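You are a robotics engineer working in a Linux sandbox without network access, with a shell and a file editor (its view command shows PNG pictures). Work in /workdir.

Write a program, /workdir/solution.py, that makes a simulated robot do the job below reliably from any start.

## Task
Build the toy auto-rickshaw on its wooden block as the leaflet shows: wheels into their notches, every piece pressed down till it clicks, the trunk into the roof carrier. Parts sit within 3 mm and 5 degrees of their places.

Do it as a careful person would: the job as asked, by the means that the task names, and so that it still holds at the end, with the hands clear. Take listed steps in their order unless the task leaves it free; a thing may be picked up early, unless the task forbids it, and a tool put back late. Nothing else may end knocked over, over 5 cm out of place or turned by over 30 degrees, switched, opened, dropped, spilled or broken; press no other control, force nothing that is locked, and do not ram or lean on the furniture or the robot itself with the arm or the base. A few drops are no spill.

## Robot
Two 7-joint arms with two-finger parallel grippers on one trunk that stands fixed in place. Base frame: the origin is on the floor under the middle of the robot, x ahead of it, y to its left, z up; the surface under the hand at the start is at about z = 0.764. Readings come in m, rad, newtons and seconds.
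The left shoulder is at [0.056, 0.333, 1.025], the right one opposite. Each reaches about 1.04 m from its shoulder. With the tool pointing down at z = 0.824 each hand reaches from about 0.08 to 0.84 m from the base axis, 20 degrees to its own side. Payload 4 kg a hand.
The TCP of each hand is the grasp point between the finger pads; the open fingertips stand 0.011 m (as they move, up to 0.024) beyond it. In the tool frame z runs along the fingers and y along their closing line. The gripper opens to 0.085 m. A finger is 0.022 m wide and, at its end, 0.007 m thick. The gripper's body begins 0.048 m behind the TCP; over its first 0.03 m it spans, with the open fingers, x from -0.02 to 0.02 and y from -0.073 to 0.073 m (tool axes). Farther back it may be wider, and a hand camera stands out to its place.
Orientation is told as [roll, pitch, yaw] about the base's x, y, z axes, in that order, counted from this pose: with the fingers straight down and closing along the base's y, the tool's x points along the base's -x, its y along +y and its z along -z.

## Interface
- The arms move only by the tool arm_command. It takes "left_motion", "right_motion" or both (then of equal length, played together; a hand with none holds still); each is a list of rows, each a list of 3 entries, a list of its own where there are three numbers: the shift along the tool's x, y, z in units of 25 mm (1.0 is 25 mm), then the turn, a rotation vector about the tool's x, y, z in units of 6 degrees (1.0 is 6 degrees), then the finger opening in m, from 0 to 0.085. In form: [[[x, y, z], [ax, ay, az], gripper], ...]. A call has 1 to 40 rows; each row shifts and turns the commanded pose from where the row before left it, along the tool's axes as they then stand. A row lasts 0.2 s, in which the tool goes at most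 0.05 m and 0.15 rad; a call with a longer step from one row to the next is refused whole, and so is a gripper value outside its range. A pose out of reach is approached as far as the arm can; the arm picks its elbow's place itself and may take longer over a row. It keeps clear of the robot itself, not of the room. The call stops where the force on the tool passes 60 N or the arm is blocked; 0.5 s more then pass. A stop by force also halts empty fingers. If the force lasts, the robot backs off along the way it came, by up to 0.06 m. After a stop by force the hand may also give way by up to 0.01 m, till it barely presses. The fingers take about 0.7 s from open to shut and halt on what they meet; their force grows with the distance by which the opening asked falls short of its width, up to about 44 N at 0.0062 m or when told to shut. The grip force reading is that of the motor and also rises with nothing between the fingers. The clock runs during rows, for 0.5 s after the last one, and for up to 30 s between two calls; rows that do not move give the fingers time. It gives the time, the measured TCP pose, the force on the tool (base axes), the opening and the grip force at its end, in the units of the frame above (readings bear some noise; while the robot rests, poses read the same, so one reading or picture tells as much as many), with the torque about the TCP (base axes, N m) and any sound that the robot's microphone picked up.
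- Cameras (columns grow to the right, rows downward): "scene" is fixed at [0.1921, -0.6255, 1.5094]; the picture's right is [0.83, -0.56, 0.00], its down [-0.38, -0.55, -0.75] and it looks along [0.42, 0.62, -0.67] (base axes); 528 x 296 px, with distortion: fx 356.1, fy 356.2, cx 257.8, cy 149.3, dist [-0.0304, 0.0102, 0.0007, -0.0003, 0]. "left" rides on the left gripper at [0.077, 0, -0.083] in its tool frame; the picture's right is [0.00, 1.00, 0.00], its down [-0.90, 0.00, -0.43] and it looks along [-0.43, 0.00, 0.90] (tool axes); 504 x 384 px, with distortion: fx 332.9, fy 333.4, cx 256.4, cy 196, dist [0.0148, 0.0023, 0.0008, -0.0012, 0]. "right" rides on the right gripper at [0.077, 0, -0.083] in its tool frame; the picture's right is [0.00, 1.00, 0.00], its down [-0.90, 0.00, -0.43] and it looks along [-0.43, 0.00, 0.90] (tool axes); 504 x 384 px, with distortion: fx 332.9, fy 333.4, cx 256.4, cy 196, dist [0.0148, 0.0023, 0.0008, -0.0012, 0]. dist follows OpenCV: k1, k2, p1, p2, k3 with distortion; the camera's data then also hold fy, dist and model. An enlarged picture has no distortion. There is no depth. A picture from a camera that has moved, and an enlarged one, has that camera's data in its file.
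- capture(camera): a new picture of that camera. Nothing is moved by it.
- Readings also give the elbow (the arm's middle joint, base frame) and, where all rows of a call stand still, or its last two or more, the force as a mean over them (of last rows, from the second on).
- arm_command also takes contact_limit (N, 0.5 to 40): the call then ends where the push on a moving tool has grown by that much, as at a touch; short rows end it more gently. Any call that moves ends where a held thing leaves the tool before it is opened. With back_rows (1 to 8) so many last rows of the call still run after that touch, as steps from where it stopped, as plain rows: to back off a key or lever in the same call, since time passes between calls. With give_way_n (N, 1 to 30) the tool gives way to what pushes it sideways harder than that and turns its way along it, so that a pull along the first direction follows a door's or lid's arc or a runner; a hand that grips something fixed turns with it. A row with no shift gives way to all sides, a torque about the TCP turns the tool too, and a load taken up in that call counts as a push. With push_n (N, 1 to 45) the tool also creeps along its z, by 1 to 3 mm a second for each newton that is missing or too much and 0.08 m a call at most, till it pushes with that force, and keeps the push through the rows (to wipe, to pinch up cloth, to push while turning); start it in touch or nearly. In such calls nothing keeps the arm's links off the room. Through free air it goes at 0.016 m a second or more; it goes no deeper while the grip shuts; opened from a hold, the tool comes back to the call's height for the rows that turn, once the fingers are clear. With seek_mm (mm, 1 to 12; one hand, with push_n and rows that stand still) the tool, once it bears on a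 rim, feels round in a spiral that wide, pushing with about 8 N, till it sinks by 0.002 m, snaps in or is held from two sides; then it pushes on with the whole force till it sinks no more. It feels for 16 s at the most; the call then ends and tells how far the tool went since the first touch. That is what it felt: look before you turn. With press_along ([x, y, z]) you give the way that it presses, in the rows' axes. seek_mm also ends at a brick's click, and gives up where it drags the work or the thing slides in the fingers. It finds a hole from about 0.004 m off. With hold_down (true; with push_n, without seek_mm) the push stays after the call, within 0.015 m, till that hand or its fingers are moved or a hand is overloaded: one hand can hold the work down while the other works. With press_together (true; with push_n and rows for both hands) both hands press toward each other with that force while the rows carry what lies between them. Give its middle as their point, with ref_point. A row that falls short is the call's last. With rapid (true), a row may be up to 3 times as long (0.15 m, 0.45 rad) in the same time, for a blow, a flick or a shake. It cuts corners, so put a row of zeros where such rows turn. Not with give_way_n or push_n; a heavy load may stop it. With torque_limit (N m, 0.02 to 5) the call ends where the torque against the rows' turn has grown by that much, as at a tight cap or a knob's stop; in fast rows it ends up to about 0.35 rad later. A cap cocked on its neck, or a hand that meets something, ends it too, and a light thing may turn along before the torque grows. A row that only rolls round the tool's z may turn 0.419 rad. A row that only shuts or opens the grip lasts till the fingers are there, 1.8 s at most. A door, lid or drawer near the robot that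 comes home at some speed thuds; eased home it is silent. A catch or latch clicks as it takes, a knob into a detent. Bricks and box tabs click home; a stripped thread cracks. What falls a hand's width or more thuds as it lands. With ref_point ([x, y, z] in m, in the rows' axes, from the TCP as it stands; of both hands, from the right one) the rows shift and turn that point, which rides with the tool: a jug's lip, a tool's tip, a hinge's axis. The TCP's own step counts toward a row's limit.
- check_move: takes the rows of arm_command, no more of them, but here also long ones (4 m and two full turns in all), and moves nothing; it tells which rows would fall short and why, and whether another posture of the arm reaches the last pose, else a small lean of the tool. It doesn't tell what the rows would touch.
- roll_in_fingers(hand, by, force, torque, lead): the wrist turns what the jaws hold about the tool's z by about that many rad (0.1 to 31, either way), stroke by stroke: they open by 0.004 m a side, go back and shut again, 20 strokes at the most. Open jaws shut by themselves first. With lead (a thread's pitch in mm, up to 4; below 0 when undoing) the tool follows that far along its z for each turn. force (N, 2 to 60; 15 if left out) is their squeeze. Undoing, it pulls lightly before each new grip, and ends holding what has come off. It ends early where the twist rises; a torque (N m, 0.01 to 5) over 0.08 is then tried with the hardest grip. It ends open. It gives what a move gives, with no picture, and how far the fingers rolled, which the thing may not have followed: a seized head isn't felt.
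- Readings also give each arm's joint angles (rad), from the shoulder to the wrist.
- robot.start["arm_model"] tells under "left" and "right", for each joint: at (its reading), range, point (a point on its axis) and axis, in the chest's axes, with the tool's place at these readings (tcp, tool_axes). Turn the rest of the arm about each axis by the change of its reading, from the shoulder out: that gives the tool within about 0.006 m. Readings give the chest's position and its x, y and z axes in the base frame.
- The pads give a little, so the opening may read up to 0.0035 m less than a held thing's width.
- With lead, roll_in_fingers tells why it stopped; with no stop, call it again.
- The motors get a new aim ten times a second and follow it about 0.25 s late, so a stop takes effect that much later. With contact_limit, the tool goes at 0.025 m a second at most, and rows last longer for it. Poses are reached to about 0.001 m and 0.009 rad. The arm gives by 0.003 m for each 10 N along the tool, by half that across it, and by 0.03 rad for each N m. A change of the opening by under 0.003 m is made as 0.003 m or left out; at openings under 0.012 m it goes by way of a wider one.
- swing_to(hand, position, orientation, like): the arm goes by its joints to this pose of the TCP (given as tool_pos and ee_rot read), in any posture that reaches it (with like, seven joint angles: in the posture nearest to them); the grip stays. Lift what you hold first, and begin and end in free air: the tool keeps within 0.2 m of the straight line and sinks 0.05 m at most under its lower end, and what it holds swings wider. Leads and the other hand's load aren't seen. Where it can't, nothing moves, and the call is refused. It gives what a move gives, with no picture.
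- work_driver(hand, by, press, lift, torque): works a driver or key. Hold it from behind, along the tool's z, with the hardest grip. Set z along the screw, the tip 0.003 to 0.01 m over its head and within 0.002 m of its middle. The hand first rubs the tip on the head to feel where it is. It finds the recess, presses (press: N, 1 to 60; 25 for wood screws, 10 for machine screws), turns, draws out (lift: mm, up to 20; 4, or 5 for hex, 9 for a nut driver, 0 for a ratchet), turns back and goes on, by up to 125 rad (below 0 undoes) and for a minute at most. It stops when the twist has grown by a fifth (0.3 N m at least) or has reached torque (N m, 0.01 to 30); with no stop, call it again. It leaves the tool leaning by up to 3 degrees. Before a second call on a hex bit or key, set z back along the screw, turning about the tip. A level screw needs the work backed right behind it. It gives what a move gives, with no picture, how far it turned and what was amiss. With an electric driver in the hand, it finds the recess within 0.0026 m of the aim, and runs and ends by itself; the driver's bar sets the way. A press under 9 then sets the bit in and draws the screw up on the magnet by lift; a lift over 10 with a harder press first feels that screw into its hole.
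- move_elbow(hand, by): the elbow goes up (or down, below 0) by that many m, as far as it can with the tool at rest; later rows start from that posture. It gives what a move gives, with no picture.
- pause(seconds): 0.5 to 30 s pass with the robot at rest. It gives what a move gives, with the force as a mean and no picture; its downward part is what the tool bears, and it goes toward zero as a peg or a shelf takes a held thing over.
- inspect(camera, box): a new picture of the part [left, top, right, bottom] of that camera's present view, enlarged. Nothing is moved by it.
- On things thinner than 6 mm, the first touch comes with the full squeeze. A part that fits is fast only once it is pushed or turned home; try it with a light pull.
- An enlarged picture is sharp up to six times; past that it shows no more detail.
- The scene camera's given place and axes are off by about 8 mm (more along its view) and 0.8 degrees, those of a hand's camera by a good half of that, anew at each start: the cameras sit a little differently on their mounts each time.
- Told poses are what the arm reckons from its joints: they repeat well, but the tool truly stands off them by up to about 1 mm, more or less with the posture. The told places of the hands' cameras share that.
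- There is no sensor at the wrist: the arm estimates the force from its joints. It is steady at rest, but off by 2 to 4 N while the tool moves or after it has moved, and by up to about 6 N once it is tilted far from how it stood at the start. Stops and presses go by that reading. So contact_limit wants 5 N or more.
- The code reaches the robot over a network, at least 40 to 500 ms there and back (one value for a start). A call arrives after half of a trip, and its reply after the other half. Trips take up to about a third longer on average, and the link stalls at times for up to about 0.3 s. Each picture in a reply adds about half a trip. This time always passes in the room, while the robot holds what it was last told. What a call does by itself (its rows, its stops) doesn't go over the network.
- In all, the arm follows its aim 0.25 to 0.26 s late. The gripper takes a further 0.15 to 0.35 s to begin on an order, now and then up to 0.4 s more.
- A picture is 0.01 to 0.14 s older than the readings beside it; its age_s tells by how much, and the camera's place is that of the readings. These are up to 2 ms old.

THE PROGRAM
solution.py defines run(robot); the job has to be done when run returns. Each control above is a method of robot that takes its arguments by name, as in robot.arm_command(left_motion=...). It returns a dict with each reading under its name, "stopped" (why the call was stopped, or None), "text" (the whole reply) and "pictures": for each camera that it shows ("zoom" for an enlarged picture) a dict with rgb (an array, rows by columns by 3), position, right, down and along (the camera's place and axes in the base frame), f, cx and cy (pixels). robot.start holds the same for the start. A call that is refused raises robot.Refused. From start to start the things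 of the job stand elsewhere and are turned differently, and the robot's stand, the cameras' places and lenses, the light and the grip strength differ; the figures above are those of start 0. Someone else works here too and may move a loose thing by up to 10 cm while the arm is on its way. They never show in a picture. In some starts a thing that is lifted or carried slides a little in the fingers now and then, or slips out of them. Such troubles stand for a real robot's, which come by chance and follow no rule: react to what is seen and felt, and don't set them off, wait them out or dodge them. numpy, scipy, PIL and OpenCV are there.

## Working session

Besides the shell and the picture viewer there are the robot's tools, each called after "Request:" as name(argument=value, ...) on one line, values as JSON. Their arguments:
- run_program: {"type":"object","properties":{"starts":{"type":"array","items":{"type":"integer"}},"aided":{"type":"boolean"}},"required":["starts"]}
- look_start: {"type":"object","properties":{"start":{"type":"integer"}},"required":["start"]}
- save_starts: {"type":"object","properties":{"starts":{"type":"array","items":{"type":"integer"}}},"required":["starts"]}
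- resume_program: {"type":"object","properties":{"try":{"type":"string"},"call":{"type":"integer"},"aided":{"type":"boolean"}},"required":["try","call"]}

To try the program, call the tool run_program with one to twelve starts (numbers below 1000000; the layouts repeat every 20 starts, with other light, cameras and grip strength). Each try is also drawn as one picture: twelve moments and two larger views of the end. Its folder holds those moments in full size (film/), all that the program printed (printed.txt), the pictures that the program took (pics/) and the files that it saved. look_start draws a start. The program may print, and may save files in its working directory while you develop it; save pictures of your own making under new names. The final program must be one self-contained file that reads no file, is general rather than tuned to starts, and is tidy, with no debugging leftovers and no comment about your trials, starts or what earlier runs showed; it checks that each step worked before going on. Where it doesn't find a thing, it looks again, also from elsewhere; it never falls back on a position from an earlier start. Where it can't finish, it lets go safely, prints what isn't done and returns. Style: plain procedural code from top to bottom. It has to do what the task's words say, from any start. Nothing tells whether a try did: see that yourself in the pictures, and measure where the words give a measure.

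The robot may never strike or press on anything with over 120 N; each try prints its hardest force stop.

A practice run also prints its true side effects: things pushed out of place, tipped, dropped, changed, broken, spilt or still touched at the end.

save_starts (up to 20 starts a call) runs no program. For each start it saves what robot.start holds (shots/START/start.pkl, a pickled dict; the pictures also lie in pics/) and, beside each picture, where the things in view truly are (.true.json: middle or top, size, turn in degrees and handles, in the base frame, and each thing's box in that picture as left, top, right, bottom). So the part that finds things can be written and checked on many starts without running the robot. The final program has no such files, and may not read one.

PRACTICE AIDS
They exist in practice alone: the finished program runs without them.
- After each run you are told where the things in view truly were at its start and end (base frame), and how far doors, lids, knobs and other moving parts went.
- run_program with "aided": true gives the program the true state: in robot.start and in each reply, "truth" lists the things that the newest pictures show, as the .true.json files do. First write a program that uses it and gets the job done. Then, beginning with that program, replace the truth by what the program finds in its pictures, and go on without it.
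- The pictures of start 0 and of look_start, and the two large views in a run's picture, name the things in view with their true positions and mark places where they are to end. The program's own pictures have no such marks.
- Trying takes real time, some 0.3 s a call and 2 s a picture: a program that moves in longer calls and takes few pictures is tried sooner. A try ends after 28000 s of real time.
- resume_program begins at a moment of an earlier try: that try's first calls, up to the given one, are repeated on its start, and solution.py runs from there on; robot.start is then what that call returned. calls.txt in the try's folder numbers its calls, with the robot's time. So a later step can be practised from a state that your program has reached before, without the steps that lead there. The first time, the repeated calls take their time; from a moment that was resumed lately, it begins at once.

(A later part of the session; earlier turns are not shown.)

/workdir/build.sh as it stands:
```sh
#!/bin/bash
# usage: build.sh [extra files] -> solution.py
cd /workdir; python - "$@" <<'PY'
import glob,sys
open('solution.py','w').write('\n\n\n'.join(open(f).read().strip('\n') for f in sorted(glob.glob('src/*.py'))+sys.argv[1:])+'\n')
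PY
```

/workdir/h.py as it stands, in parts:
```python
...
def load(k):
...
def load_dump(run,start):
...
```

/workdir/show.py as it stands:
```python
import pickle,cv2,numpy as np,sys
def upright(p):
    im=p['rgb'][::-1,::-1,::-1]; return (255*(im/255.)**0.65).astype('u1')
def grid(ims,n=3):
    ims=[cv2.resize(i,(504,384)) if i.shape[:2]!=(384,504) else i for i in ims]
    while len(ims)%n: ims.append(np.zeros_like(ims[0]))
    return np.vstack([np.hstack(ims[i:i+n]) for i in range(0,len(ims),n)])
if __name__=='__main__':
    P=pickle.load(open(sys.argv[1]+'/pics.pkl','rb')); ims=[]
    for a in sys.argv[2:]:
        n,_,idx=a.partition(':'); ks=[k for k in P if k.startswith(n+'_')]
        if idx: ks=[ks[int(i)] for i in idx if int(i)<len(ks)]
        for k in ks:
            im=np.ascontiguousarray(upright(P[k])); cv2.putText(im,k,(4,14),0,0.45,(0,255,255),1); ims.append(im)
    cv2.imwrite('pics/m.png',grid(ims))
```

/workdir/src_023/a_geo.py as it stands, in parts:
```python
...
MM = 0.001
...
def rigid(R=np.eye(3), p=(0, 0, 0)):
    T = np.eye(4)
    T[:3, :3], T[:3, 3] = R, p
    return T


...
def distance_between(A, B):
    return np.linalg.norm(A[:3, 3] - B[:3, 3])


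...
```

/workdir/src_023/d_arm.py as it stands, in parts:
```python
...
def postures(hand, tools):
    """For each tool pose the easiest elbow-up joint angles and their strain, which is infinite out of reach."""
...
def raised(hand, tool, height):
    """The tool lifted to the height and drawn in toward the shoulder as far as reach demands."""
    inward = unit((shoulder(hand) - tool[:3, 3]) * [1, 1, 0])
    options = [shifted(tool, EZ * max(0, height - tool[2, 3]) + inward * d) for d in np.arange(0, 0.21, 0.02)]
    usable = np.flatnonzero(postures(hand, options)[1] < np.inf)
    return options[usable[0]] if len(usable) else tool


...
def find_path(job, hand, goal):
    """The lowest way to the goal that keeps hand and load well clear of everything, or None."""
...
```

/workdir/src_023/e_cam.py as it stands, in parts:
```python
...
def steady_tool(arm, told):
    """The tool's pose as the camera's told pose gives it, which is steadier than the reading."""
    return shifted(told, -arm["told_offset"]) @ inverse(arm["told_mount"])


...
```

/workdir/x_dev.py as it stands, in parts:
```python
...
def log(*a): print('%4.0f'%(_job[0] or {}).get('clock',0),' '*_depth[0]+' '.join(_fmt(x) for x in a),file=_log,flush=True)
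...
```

View /workdir/pics/t.png

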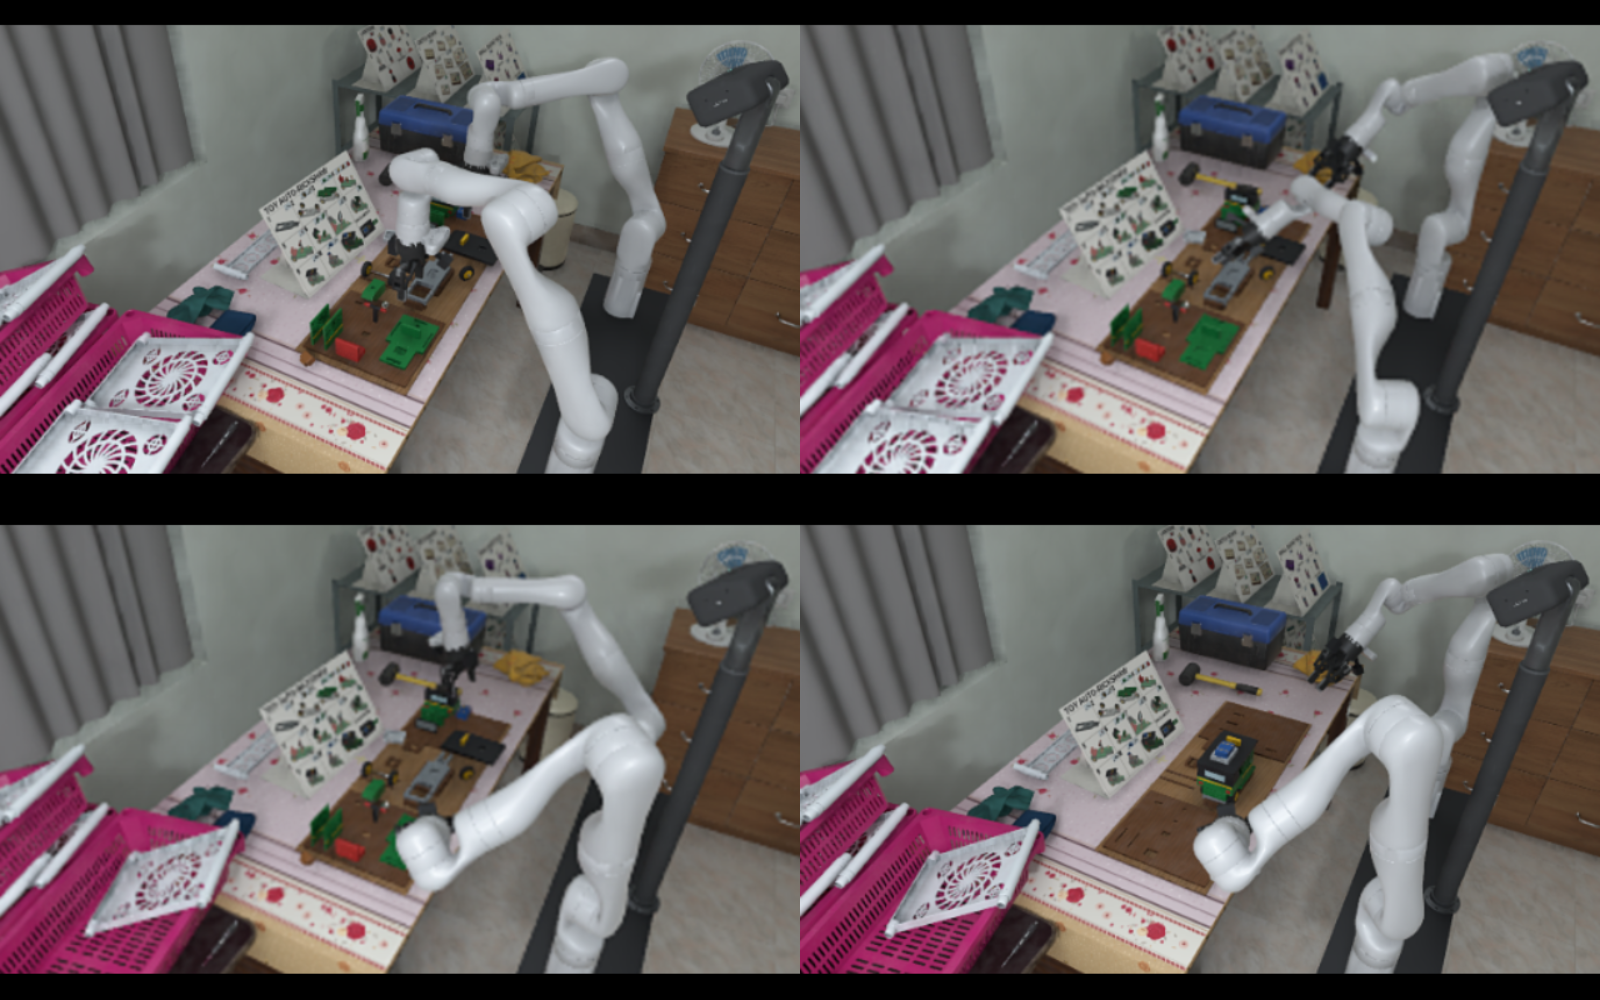

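```bash
cd /workdir && export OMP_NUM_THREADS=1 && python - <<'E'
from h import *
job,V=load_dump('023',156)
print(job['poses']['board'][:3,3])
for i in range(23,32):
    v=V[i]; tool=steady_tool(job[v['hand']],v['told'])
    print(i,v['hand'],'tcp',tool[:3,3],'z',tool[:3,2],'wrist',tool[:3,3]-0.3095*tool[:3,2],postures(v['hand'],tool)[0][0])
E
ls runs/023_start156/pics | head; ls shots | head -30; cat runs/023_start156/pics/000_scene.json 2>/dev/null | head -30
```

```text
[ 0.59 -0.14  0.81]
23 left tcp [0.64 0.03 0.95] z [ 0.4  -0.17 -0.9 ] wrist [0.52 0.08 1.23] [ 0.5   0.61  0.    1.44  0.06  0.65 -1.39]
24 left tcp [ 0.61 -0.08  0.89] z [ 0.59  0.54 -0.6 ] wrist [ 0.42 -0.25  1.07] [ 1.01  1.19 -0.    0.73  0.91  1.5  -1.06]
25 left tcp [0.59 0.06 0.9 ] z [ 0.71 -0.26 -0.65] wrist [0.37 0.14 1.1 ] [ 0.21  0.6  -0.47  2.11  2.39  0.54 -1.27]
26 left tcp [0.66 0.3  0.9 ] z [ 0.56  0.04 -0.83] wrist [0.48 0.29 1.15] [-0.22  0.58 -0.47  1.88  1.26  0.37 -0.57]
27 left tcp [0.71 0.37 0.9 ] z [ 0.2  -0.55 -0.81] wrist [0.65 0.54 1.15] [-0.34  0.93 -0.    1.05 -0.67  1.25 -0.26]
28 left tcp [0.67 0.3  0.91] z [ 0.54 -0.13 -0.83] wrist [0.51 0.34 1.16] [ 0.28  0.59  0.46  1.78 -1.1   0.45 -1.08]
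29 right tcp [ 0.46 -0.35  1.  ] z [ 0.36 -0.06 -0.93] wrist [ 0.35 -0.33  1.29] [-0.    0.03  0.    2.05  0.09  0.69 -1.69]
30 right tcp [ 0.5  -0.18  0.92] z [ 0.22 -0.8  -0.57] wrist [0.43 0.07 1.1 ] [ 0.82  0.83 -0.    1.47  0.78  1.52 -1.71]
31 right tcp [ 0.59 -0.34  1.01] z [-0.17 -0.09 -0.98] wrist [ 0.64 -0.31  1.32] [ 0.04  0.69 -0.    0.98  0.09  1.64 -0.37]
000_left.json
000_left.png
000_right.json
000_right.png
000_scene.json
000_scene.png
005_zoom.json
005_zoom.png
008_zoom.json
008_zoom.png
0
1
10
11
12
13
14
15
16
17
18
19
2
3
4
5
6
7
8
9
{"position": [0.0672, 1.1574, 1.9342], "right": [-0.8913, -0.4535, 0.0], "down": [-0.2731, 0.5369, -0.7982], "along": [0.362, -0.7114, -0.6024], "f": 392.9, "cx": 257.8, "cy": 149.3, "fy": 393.1, "dist": [-0.0304, 0.0102, 0.0007, -0.0003, 0], "model": "radial", "age_s": 0.043}
```

Request:
save_starts(starts=[156,176,196,136,116,200,201,202,203,204,205,206,207,208,209,210,211,212,213,214])

```text
shots/156: start.pkl, pics/000_scene.true.json, pics/000_right.true.json, pics/000_left.true.json
shots/176: start.pkl, pics/000_scene.true.json, pics/000_right.true.json, pics/000_left.true.json
shots/196: start.pkl, pics/000_scene.true.json, pics/000_right.true.json, pics/000_left.true.json
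shots/136: start.pkl, pics/000_scene.true.json, pics/000_right.true.json, pics/000_left.true.json
shots/116: start.pkl, pics/000_scene.true.json, pics/000_right.true.json, pics/000_left.true.json
shots/200: start.pkl, pics/000_scene.true.json, pics/000_right.true.json, pics/000_left.true.json
shots/201: start.pkl, pics/000_scene.true.json, pics/000_right.true.json, pics/000_left.true.json
shots/202: start.pkl, pics/000_scene.true.json, pics/000_right.true.json, pics/000_left.true.json
shots/203: start.pkl, pics/000_scene.true.json, pics/000_right.true.json, pics/000_left.true.json
shots/204: start.pkl, pics/000_scene.true.json, pics/000_right.true.json, pics/000_left.true.json
shots/205: start.pkl, pics/000_scene.true.json, pics/000_right.true.json, pics/000_left.true.json
shots/206: start.pkl, pics/000_scene.true.json, pics/000_right.true.json, pics/000_left.true.json
shots/207: start.pkl, pics/000_scene.true.json, pics/000_right.true.json, pics/000_left.true.json
shots/208: start.pkl, pics/000_scene.true.json, pics/000_right.true.json, pics/000_left.true.json
shots/209: start.pkl, pics/000_scene.true.json, pics/000_right.true.json, pics/000_left.true.json
shots/210: start.pkl, pics/000_scene.true.json, pics/000_right.true.json, pics/000_left.true.json
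shots/211: start.pkl, pics/000_scene.true.json, pics/000_right.true.json, pics/000_left.true.json
shots/212: start.pkl, pics/000_scene.true.json, pics/000_right.true.json, pics/000_left.true.json
shots/213: start.pkl, pics/000_scene.true.json, pics/000_right.true.json, pics/000_left.true.json
shots/214: start.pkl, pics/000_scene.true.json, pics/000_right.true.json, pics/000_left.true.json
```

```bash
cd /workdir && python - <<'E'
import cv2,numpy as np
ids=[156,176,196,136,116,200,201,202,203,204,205,206,207,208,209,210,211,212,213,214]
ims=[]
for i in ids:
    im=cv2.imread('shots/%d/pics/000_scene.png'%i); im=cv2.resize(im,(480,269)); cv2.putText(im,str(i),(5,20),0,0.7,(0,255,255),2); ims.append(im)
cv2.imwrite('pics/t.png',np.vstack([np.hstack(ims[k:k+4]) for k in range(0,20,4)]))
E
python -c "
import json
for t in json.load(open('/workdir/shots/156/pics/000_scene.true.json')): print(str(t)[:200])" | head -40
```

```text
time_s
things
```

View /workdir/pics/t.png

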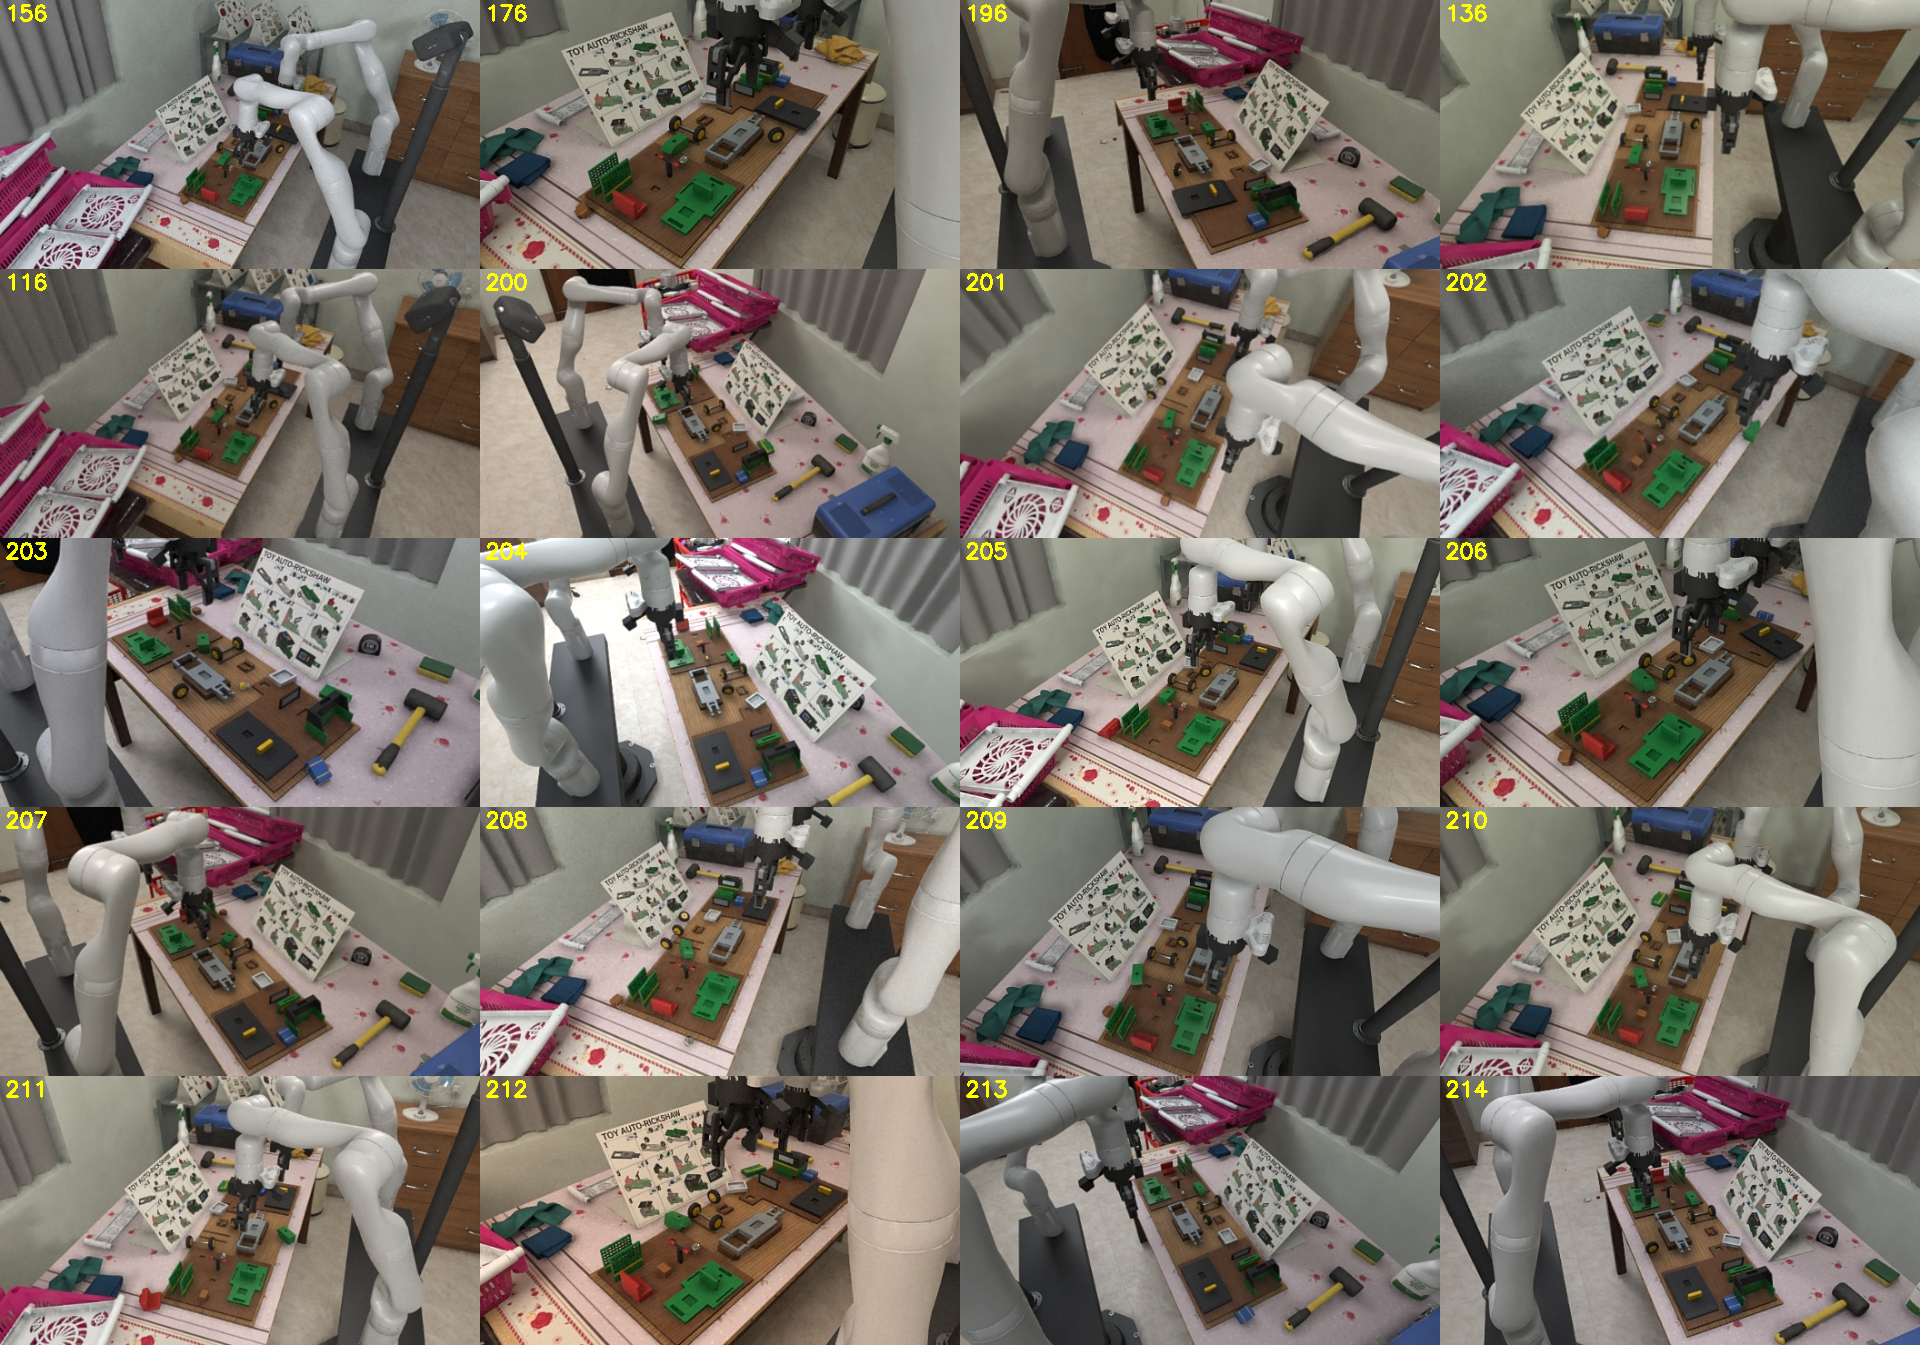

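```bash
cd /workdir && cat > x_tr.py <<'E'
CAP=0
_move0=move
def move(job,hand,poses,*a,**k):
    arm=job[hand]; j0=arm['joints'].copy(); robot=job['robot']
    r=_move0(job,hand,poses,*a,**k)
    if len(poses):
        P=np.array(poses); W=P[:,:3,3]-0.3095*P[:,:3,2]
        log('MOVE',hand,len(poses),'tcp y',P[:,1,3].min(),P[:,1,3].max(),'x',P[:,0,3].max(),'z',P[:,2,3].min(),'wrist y',W[:,1].min(),W[:,1].max(),'z',W[:,2].min(),'goal',np.round(P[-1,:3,3],3),np.round(P[-1,:3,2],2),'got',np.round(arm['tool'][:3,3],3),np.round(arm['tool'][:3,2],2),'q',np.round(arm['joints'],2),'ik',np.round(postures(hand,P[-1])[0][0],2),r,job['text'][:140].replace('\n',' ') if distance_between(arm['tool'],P[-1])>0.005 else '')
    return r
E
./build.sh x_dev.py x_tr.py
```

```text
(no output)
```

Request:
run_program(starts=[156])

```text
start 156: the program ran to its end; ended at 204 s after 78 calls; force stops 0; side effects: side panel was pushed out of place; side panel was pushed out of place; picture: runs/025_start156/film.png
truly, at the start (base frame, m): rear axle middle [0.735, -0.079, 0.797], turned -90.0 degrees; front wheel middle [0.502, -0.203, 0.797], turned -128.0 degrees; toy trunk middle [0.635, -0.52, 0.793], turned -90.0 degrees; toy floor middle [0.54, 0.13, 0.798], turned -90.0 degrees; front mudguard middle [0.711, 0.006, 0.794], turned 89.0 degrees; toy headlamp middle [0.655, 0.039, 0.789], turned -90.0 degrees; passenger seat middle [0.655, 0.232, 0.804], turned -90.0 degrees; driver seat middle [0.748, 0.301, 0.778], turned 70.0 degrees; toy handlebar middle [0.655, 0.095, 0.806], turned -90.0 degrees; front cowl middle [0.715, -0.425, 0.801], turned -90.0 degrees; rear shell middle [0.715, -0.509, 0.821], turned -90.0 degrees; grille door middle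 [0.76, 0.21, 0.817], turned -90.0 degrees; grille door middle [0.72, 0.21, 0.817], turned -90.0 degrees; toy canopy middle [0.539, -0.354, 0.792], turned -3.0 degrees; roof carrier middle [0.789, -0.284, 0.783], turned -165.0 degrees; toy frame middle [0.59, -0.142, 0.797], turned -90.0 degrees
truly, at the end (base frame, m): rear axle middle [0.735, -0.079, 0.797], turned -90.0 degrees; front wheel middle [0.502, -0.203, 0.797], turned -128.0 degrees; toy trunk middle [0.635, -0.52, 0.793], turned -90.0 degrees; toy floor middle [0.54, 0.13, 0.798], turned -90.0 degrees; front mudguard middle [0.711, 0.006, 0.794], turned 89.0 degrees; toy headlamp middle [0.655, 0.039, 0.789], turned -90.0 degrees; passenger seat middle [0.655, 0.232, 0.804], turned -90.0 degrees; driver seat middle [0.748, 0.301, 0.778], turned 70.0 degrees; toy handlebar middle [0.655, 0.095, 0.806], turned -90.0 degrees; front cowl middle [0.715, -0.425, 0.801], turned -90.0 degrees; toy windscreen middle [0.715, -0.375, 0.796], turned -90.0 degrees; rear shell middle [0.715, -0.509, 0.821], turned -90.0 degrees; grille door middle [0.76, 0.21, 0.817], turned -90.0 degrees; grille door middle [0.72, 0.21, 0.817], turned -90.0 degrees; toy canopy middle [0.539, -0.354, 0.792], turned -3.0 degrees; roof carrier middle [0.789, -0.284, 0.783], turned -165.0 degrees
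Not fitted: rear axle, front wheel, floor, mudguard, headlamp, driver seat, passenger seat, handlebar, rear shell, cowl, windscreen, right door, left door, canopy, roof carrier, trunk
```

```bash
cd /workdir && sed 's/, /,/g' runs/025_start156/log.txt | cut -c1-400 | grep -v "^ *[0-9]\{1,2\} " | head -40
```

```text
 108  MOVE left 18 tcp y 0.23 0.333 x 0.496 z 1.02 wrist y 0.233 0.573 z 1.27 goal [0.394,0.333,1.091] [0.28,-0.78,-0.56] got [0.394,0.333,1.092] [0.28,-0.78,-0.56] q [-0.39,0.2,0.47,1.96,-0.89,1.64,-1.03] ik [-0.78,0.2,-0.0,1.95,-0.85,1.55,-1.1] None 
 112  MOVE right 15 tcp y -0.34 -0.17 x 0.523 z 0.935 wrist y -0.514 -0.116 z 1.23 goal [0.523,-0.17,0.935] [-0.22,-0.17,-0.96] got [0.523,-0.17,0.935] [-0.22,-0.17,-0.96] q [0.25,0.74,-0.26,1.2,0.23,1.51,-1.19] ik [0.38,0.72,0.0,1.21,0.08,1.49,-1.07] None 
 116  MOVE right 13 tcp y -0.173 -0.155 x 0.512 z 0.899 wrist y -0.0907 -0.00454 z 1.12 goal [0.415,-0.155,0.899] [0.55,-0.42,-0.72] got [0.415,-0.156,0.899] [0.55,-0.42,-0.72] q [0.74,0.53,-0.38,2.12,1.13,1.11,-1.09] ik [1.02,0.49,-0.0,2.12,1.02,0.94,-0.99] None 
 122  MOVE right 24 tcp y -0.254 -0.178 x 0.475 z 0.86 wrist y -0.385 -0.0351 z 1.13 goal [0.475,-0.254,0.929] [0.24,0.42,-0.87] got [0.476,-0.254,0.928] [0.24,0.43,-0.87] q [-0.33,0.32,-0.2,2.06,-0.69,0.69,-1.44] ik [-0.16,0.31,-0.0,2.07,-0.76,0.72,-1.39] None 
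 122  study front wheel v20.. True 0.73 <58.5 -88.0 -7.8|-0.0 -0.9 141.7>
 122 locate front wheel -> True
 130  MOVE right 5 tcp y -0.347 -0.278 x 0.468 z 0.953 wrist y -0.515 -0.418 z 1.22 goal [0.422,-0.347,1.067] [0.44,0.54,-0.72] got [0.421,-0.346,1.068] [0.44,0.54,-0.71] q [-0.69,0.04,-0.0,2.05,-0.84,1.21,-1.33] ik [-0.69,0.05,-0.0,2.05,-0.84,1.21,-1.33] None 
 134  MOVE left 15 tcp y 0.0286 0.328 x 0.641 z 0.935 wrist y 0.0816 0.557 z 1.22 goal [0.641,0.029,0.944] [0.4,-0.17,-0.9] got [0.64,0.028,0.943] [0.39,-0.17,-0.9] q [0.62,0.62,0.21,1.44,-0.15,0.66,-1.22] ik [0.5,0.61,0.0,1.44,0.07,0.64,-1.39] None 
 137  MOVE left 11 tcp y -0.0836 0.0145 x 0.632 z 0.872 wrist y -0.252 0.0535 z 1.07 goal [0.607,-0.084,0.89] [0.59,0.54,-0.6] got [0.607,-0.084,0.89] [0.59,0.55,-0.6] q [1.14,1.21,0.45,0.73,0.51,1.4,-0.92] ik [1.01,1.19,-0.0,0.73,0.91,1.51,-1.06] None 
 142  MOVE left 15 tcp y -0.0838 0.104 x 0.741 z 0.901 wrist y -0.253 0.14 z 1.1 goal [0.594,0.058,0.901] [0.71,-0.26,-0.65] got [0.593,0.059,0.901] [0.71,-0.26,-0.65] q [1.3,0.85,1.16,2.13,0.88,-0.65,-0.2] ik [0.21,0.6,-0.46,2.11,2.4,0.53,-1.27] None 
 142  study mudguard v23.. True 0.9 <-121.2 120.1 -25.9|-0.1 -1.5 178.6>
 142 locate mudguard -> True
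 150  MOVE left 12 tcp y 0.0591 0.317 x 0.699 z 0.913 wrist y 0.14 0.333 z 1.16 goal [0.686,0.317,0.913] [0.43,-0.05,-0.9] got [0.686,0.317,0.912] [0.43,-0.05,-0.9] q [0.59,0.8,1.06,1.61,2.01,-0.89,-0.95] ik [-0.01,0.6,-0.0,1.58,-0.11,0.52,1.45] None 
 157  MOVE left 27 tcp y 0.321 0.586 x 0.89 z 0.858 wrist y 0.337 0.516 z 1.15 goal [0.727,0.358,0.913] [0.12,-0.51,-0.85] got [0.726,0.358,0.913] [0.12,-0.51,-0.85] q [-0.45,1.03,-0.49,0.83,-0.14,1.31,-0.94] ik [-0.29,0.99,0.0,0.83,-0.57,1.38,-0.75] None 
 161  MOVE left 9 tcp y 0.282 0.358 x 0.731 z 0.91 wrist y 0.34 0.515 z 1.17 goal [0.678,0.301,0.91] [0.54,-0.13,-0.83] got [0.678,0.3,0.91] [0.54,-0.13,-0.83] q [-0.15,0.56,-0.18,1.76,-0.2,0.26,-1.84] ik [0.29,0.59,0.46,1.77,-1.08,0.45,-1.11] None 
 161  study driver seat v26.. True 0.59 <-454.0 159.5 -31.1|-0.1 68.9 -20.1>
 161 locate driver seat -> True
 169  MOVE left 10 tcp y 0.326 0.372 x 0.648 z 0.908 wrist y 0.368 0.573 z 1.18 goal [0.394,0.333,1.091] [0.28,-0.78,-0.56] got [0.393,0.332,1.09] [0.28,-0.77,-0.56] q [-1.09,0.22,-0.37,1.95,-0.81,1.48,-1.16] ik [-0.78,0.2,-0.0,1.95,-0.85,1.55,-1.1] None 
 172  MOVE right 9 tcp y -0.362 -0.343 x 0.458 z 0.99 wrist y -0.496 -0.331 z 1.29 goal [0.458,-0.35,1.002] [0.36,-0.06,-0.93] got [0.458,-0.35,1.002] [0.36,-0.07,-0.93] q [-0.27,0.04,-0.28,2.05,0.13,0.69,-1.72] ik [-0.0,0.03,0.0,2.06,0.1,0.68,-1.7] None 
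 175  MOVE right 12 tcp y -0.336 -0.179 x 0.498 z 0.921 wrist y -0.312 0.0671 z 1.1 goal [0.498,-0.179,0.925] [0.22,-0.79,-0.57] got [0.498,-0.179,0.925] [0.22,-0.79,-0.57] q [0.63,0.85,-0.32,1.47,0.94,1.65,-1.83] ik [0.82,0.82,-0.0,1.48,0.78,1.51,-1.71] None 
 178  MOVE right 9 tcp y -0.337 -0.2 x 0.588 z 0.928 wrist y -0.308 0.0406 z 1.12 goal [0.588,-0.337,1.012] [-0.17,-0.09,-0.98] got [0.588,-0.337,1.012] [-0.17,-0.09,-0.98] q [-0.22,0.77,-0.61,0.96,0.46,1.71,-0.61] ik [0.04,0.7,-0.0,0.98,0.09,1.64,-0.38] None 
 178  study canopy v29.. True 0.695 <205.5 -133.4 -25.8|-0.1 -0.4 87.0>
 178 locate canopy -> True
 188  MOVE right 10 tcp y -0.362 -0.282 x 0.701 z 0.911 wrist y -0.297 -0.267 z 1.16 goal [0.692,-0.282,0.911] [0.57,-0.05,-0.82] got [0.691,-0.283,0.91] [0.57,-0.05,-0.82] q [-0.26,0.66,-0.6,1.72,1.22,0.51,-0.51] ik [-0.16,0.61,-0.44,1.74,1.08,0.43,-0.44] None 
 193  MOVE right 16 tcp y -0.372 -0.283 x 0.751 z 0.916 wrist y -0.538 -0.268 z 1.17 goal [0.751,-0.367,0.916] [0.2,0.55,-0.81] got [0.751,-0.367,0.915] [0.2,0.55,-0.81] q [-0.57,1.15,-0.87,0.79,0.17,1.26,-0.7] ik [-0.32,1.02,-0.0,0.81,-0.65,1.35,-0.36] None 
 197  MOVE right 11 tcp y -0.326 -0.219 x 0.747 z 0.868 wrist y -0.494 -0.329 z 1.14 goal [0.706,-0.297,0.92] [0.54,0.12,-0.83] got [0.706,-0.296,0.921] [0.54,0.12,-0.83] q [-0.16,0.61,-0.23,1.65,0.0,0.32,-2.04] ik [0.27,0.62,0.44,1.66,-0.93,0.47,-1.26] None 
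 197  study roof carrier v32.. True 0.85 <139.8 199.1 -24.6|-1.8 0.3 105.3>
 197 locate roof carrier -> True
 197 == rear axle call 76 frame [591 -146 805]
 197 CRASH
Traceback (most recent call last):
  File "solution.py",line 2479,in _
    try: f(job)
         ~^^^^^
  File "solution.py",line 2375,in build
    if not fit_piece(job,name):
           ~~~~~~~~~^^^^^^^^^^^
  File "solution.py",line 2434,in <lambda>
    f=globals()[name]; globals()[name]=lambda *a,**k: w(f,*a,**k)
                                                      ~^^^^^^^^^^
```

```bash
cd /workdir && cat > t34.py <<'E'
import json,cv2,numpy as np,sys
# plane sweep over scene pictures, in board-relative coordinates: height map of the surroundings
ids=[156,176,196,136,116]+list(range(200,215))+list(range(20))
V=[]
for i in ids:
    c=json.load(open('shots/%d/pics/000_scene.json'%i)); im=cv2.imread('shots/%d/pics/000_scene.png'%i)
    T=json.load(open('shots/%d/pics/000_scene.true.json'%i))['things']
    o=None
    for t in T:
        if 'toy floor' in t.get('name',''): o=np.array(t['middle'])+[0.05,-0.275,0]
    if o is None: continue
    o[2]=0.764
    V.append((i,im,np.array(c['position'])-o,np.array([c['right'],c['down'],c['along']]),c))
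def proj(v,P):
    q=(P-v[2])@v[3].T; x=q[...,:2]/q[...,2:]; r=(x**2).sum(-1,keepdims=True); k=v[4]['dist']
    return x*(1+k[0]*r+k[1]*r*r)*v[4]['f']+[v[4]['cx'],v[4]['cy']]
if __name__=='__main__':
    ims=[]
    for v in V:
        if v[0] not in (156,116,196,200,201,205,207,214,202): continue
        im=cv2.resize(v[1],None,None,1.2,1.2)
        for y in (0.42,0.6,0.7,0.8,-0.415,-0.6,-0.7,-0.8):
            for z,col in ((0,(0,255,0)),(0.15,(0,255,255))):
                P=np.c_[np.linspace(-0.15,0.5,30),np.full(30,y),np.full(30,z)]
                if z and abs(y)!=0.7: continue
                cv2.polylines(im,[np.round(proj(v,P)*1.2).astype(np.int32)],False,col,1)
        cv2.putText(im,str(v[0]),(5,20),0,0.7,(0,255,255),2); ims.append(im)
    while len(ims)%3: ims.append(ims[0]*0)
    cv2.imwrite('pics/t.png',np.vstack([np.hstack(ims[k:k+3]) for k in range(0,len(ims),3)]))
E
python -c "
import json
print(json.load(open('/workdir/shots/156/pics/000_scene.true.json'))['things'][3])"; python t34.py
```

```text
{'name': 'toy floor', 'centre': [0.54, 0.13, 0.798], 'size': [0.18, 0.11, 0.051], 'yaw': -90.0, 'tilt': 0, 'foot_top_z': [0.773, 0.824], 'box': [250, 191, 290, 228]}Traceback (most recent call last):
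  File "/workdir/t34.py", line 10, in <module>
    if 'toy floor' in t.get('name',''): o=np.array(t['middle'])+[0.05,-0.275,0]
                                                   ~^^^^^^^^^^
KeyError: 'middle'
```

View /workdir/pics/t.png

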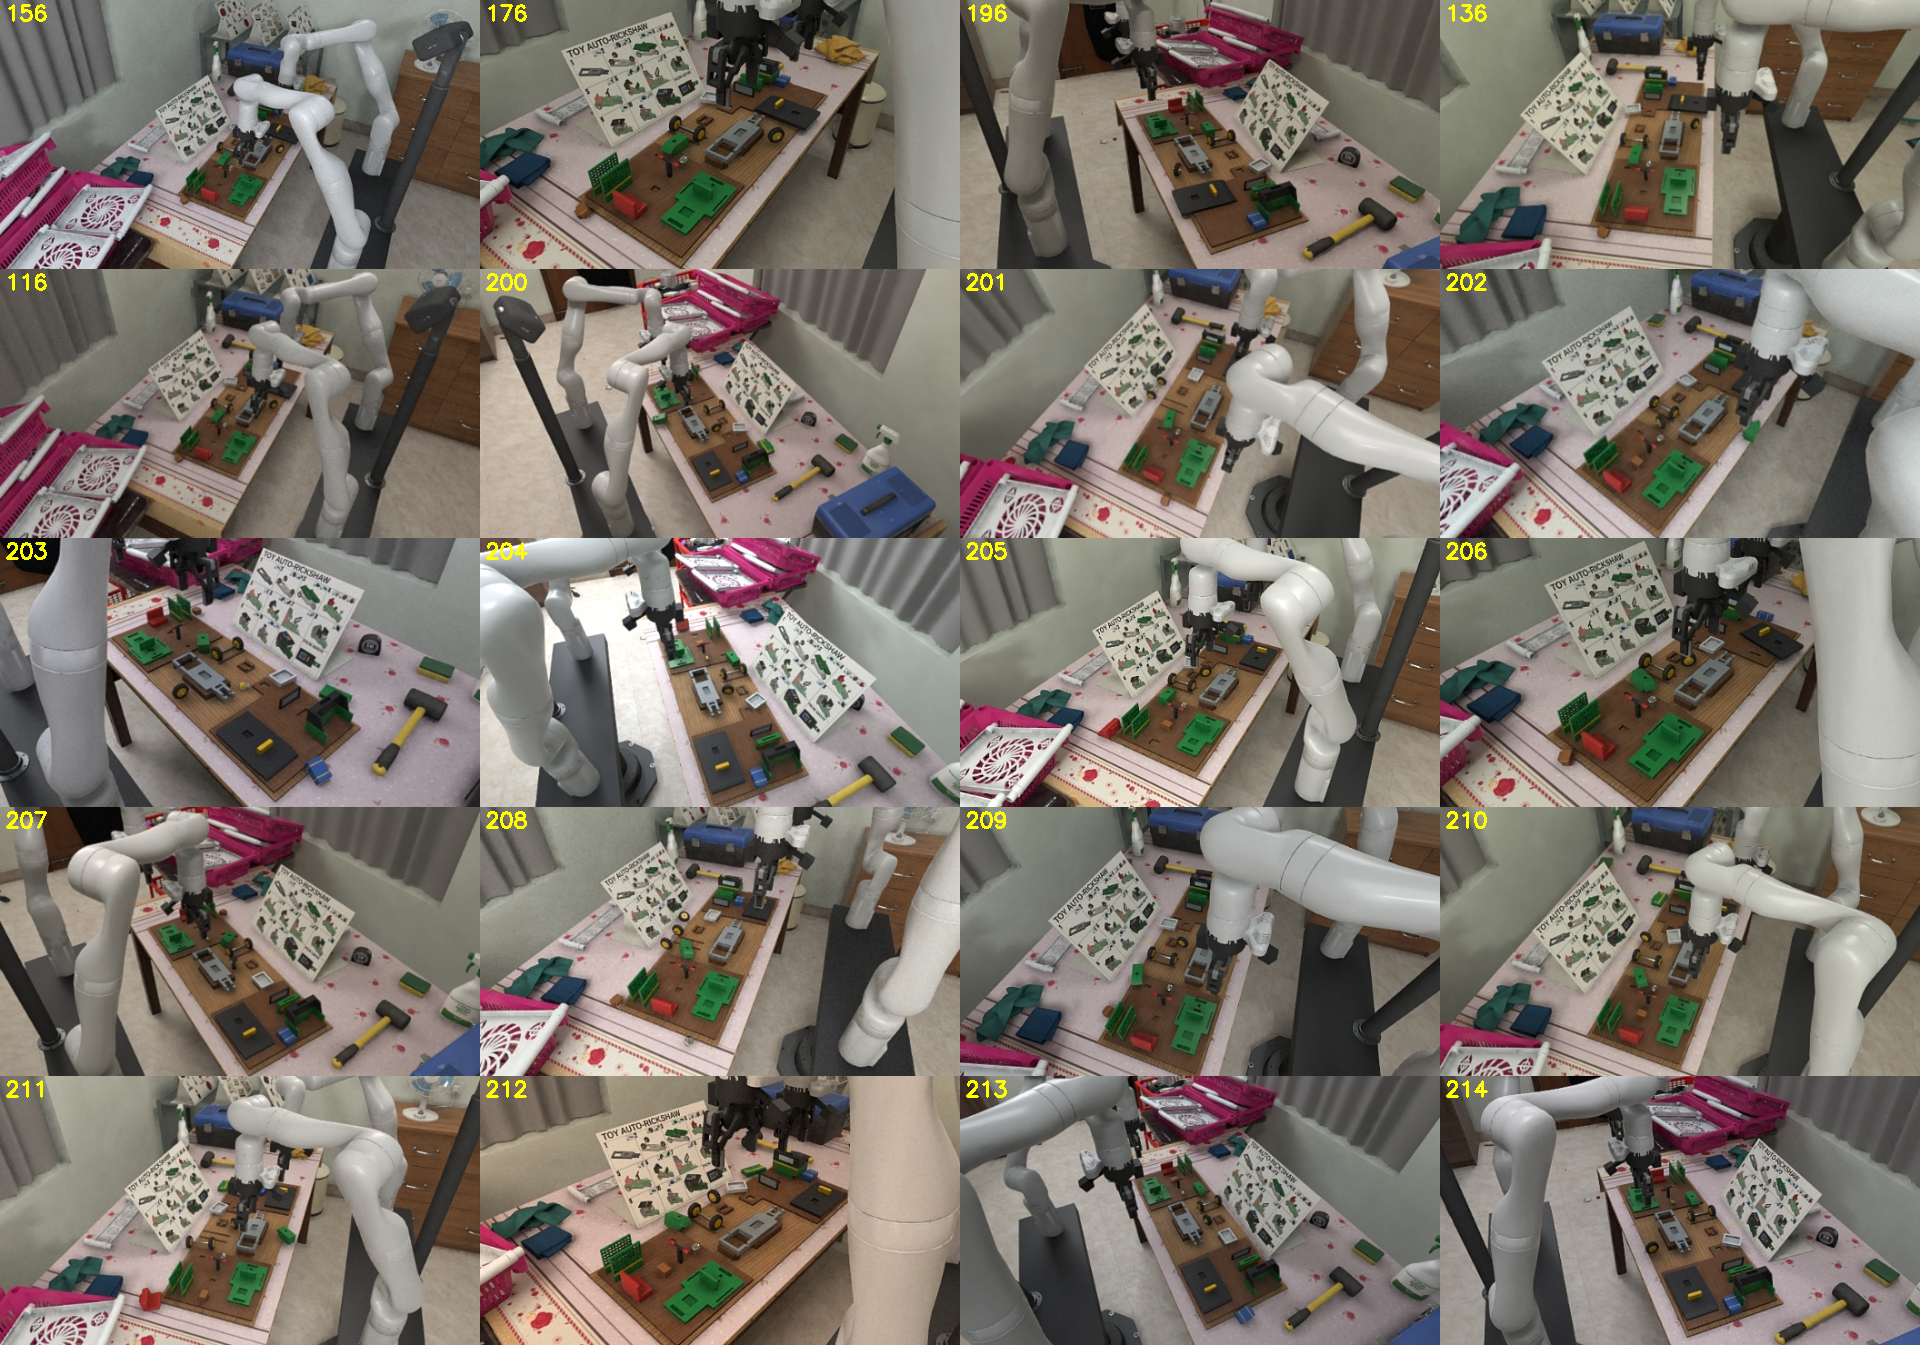

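```bash
cd /workdir && sed -i "s/t\['middle'\]/t['centre']/" t34.py && python t34.py
```

```text
(no output)
```

View /workdir/pics/t.png

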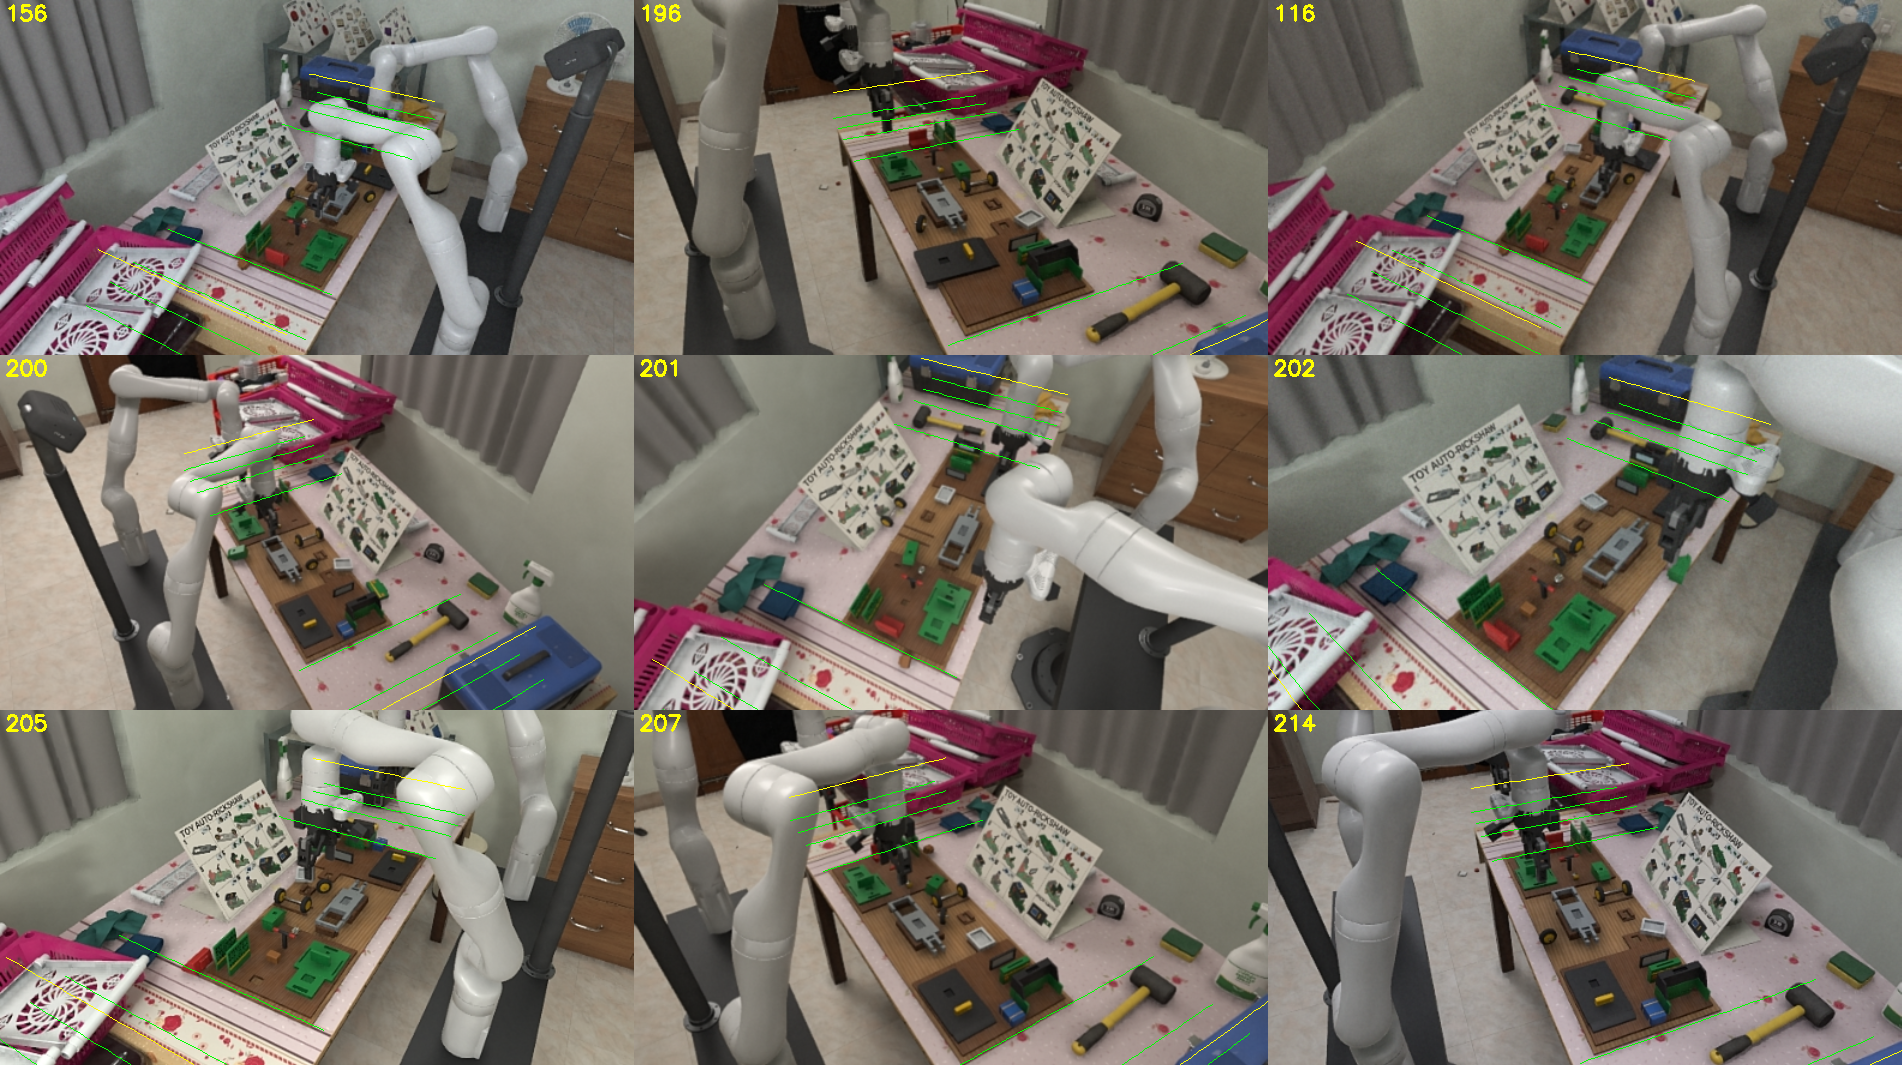

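```bash
cd /workdir && export OMP_NUM_THREADS=1 && python - <<'E'
from t34 import *
from scipy.optimize import least_squares
D={v[0]:v for v in V}
def tri(obs):
    f=lambda P:np.concatenate([proj(D[i],P)*1.2-np.array(p) for i,p in obs.items()])
    r=least_squares(f,[0.3,0.6,0.1]); print(np.round(r.x,3),np.round(r.fun,0))
tri({156:(197,250),116:(1461-1268,235),201:(788-634,644-355),205:(150,958-710),202:(1372-1268,618-355)})
tri({200:(527,560-355),202:(1580-1268,360-355),156:(285,65)})
E
cat > t35.py <<'E'
from h import *
import warnings; warnings.filterwarnings('ignore')
job,V=load_dump('023',163)
B=job['poses']['board']
def pose(*a): return B@rigid(Rotation.from_euler('xyz',a[3:],degrees=True).as_matrix(),np.array(a[:3])*MM)
start=pose(-306.6,-98.5,21.1,179.4,-60,80.7); goal=pose(-246,-53.3,34.9,-180,-45,169.9)
hand='right'; arm=job[hand]; arm['tool']=start; arm['joints']=postures(hand,start)[0][0]; arm['opening']=arm['width']=34
print(postures(hand,[start,goal]))
for h in job['table']+np.arange(0.12,0.45,0.04): print(h,raised(hand,start,h)[:3,3],raised(hand,goal,h)[:3,3])
print(find_path(job,hand,goal) is None)
E
python t35.py
```

```text
[0.241 0.535 0.133] [ 4. -3. -3.  2.  2. -2. -3.  0. -0.  2.]
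[ 0.56  -0.557  0.256] [-3.  5. -4. -3. -1. -3.]
(array([[ 1.46,  1.12,  0.  ,  1.27,  1.16,  1.24, -2.33],
       [ 0.67,  0.74, -0.  ,  1.91, -1.84,  0.51,  2.44]]), array([0., 0.]))
0.8843858283029938 [0.39 0.21 0.88] [0.44 0.15 0.88]
0.9243858283029939 [0.39 0.21 0.92] [0.44 0.15 0.92]
0.9643858283029938 [0.39 0.21 0.96] [0.44 0.15 0.96]
1.0043858283029938 [0.39 0.21 1.  ] [0.44 0.15 1.  ]
1.0443858283029939 [0.39 0.21 1.04] [0.44 0.15 1.04]
1.084385828302994 [0.39 0.21 1.08] [0.44 0.15 1.08]
1.124385828302994 [0.39 0.21 1.12] [0.44 0.15 1.12]
1.164385828302994 [0.39 0.21 1.16] [0.44 0.15 1.16]
1.204385828302994 [0.39 0.21 1.2 ] [0.44 0.15 1.2 ]
True
```

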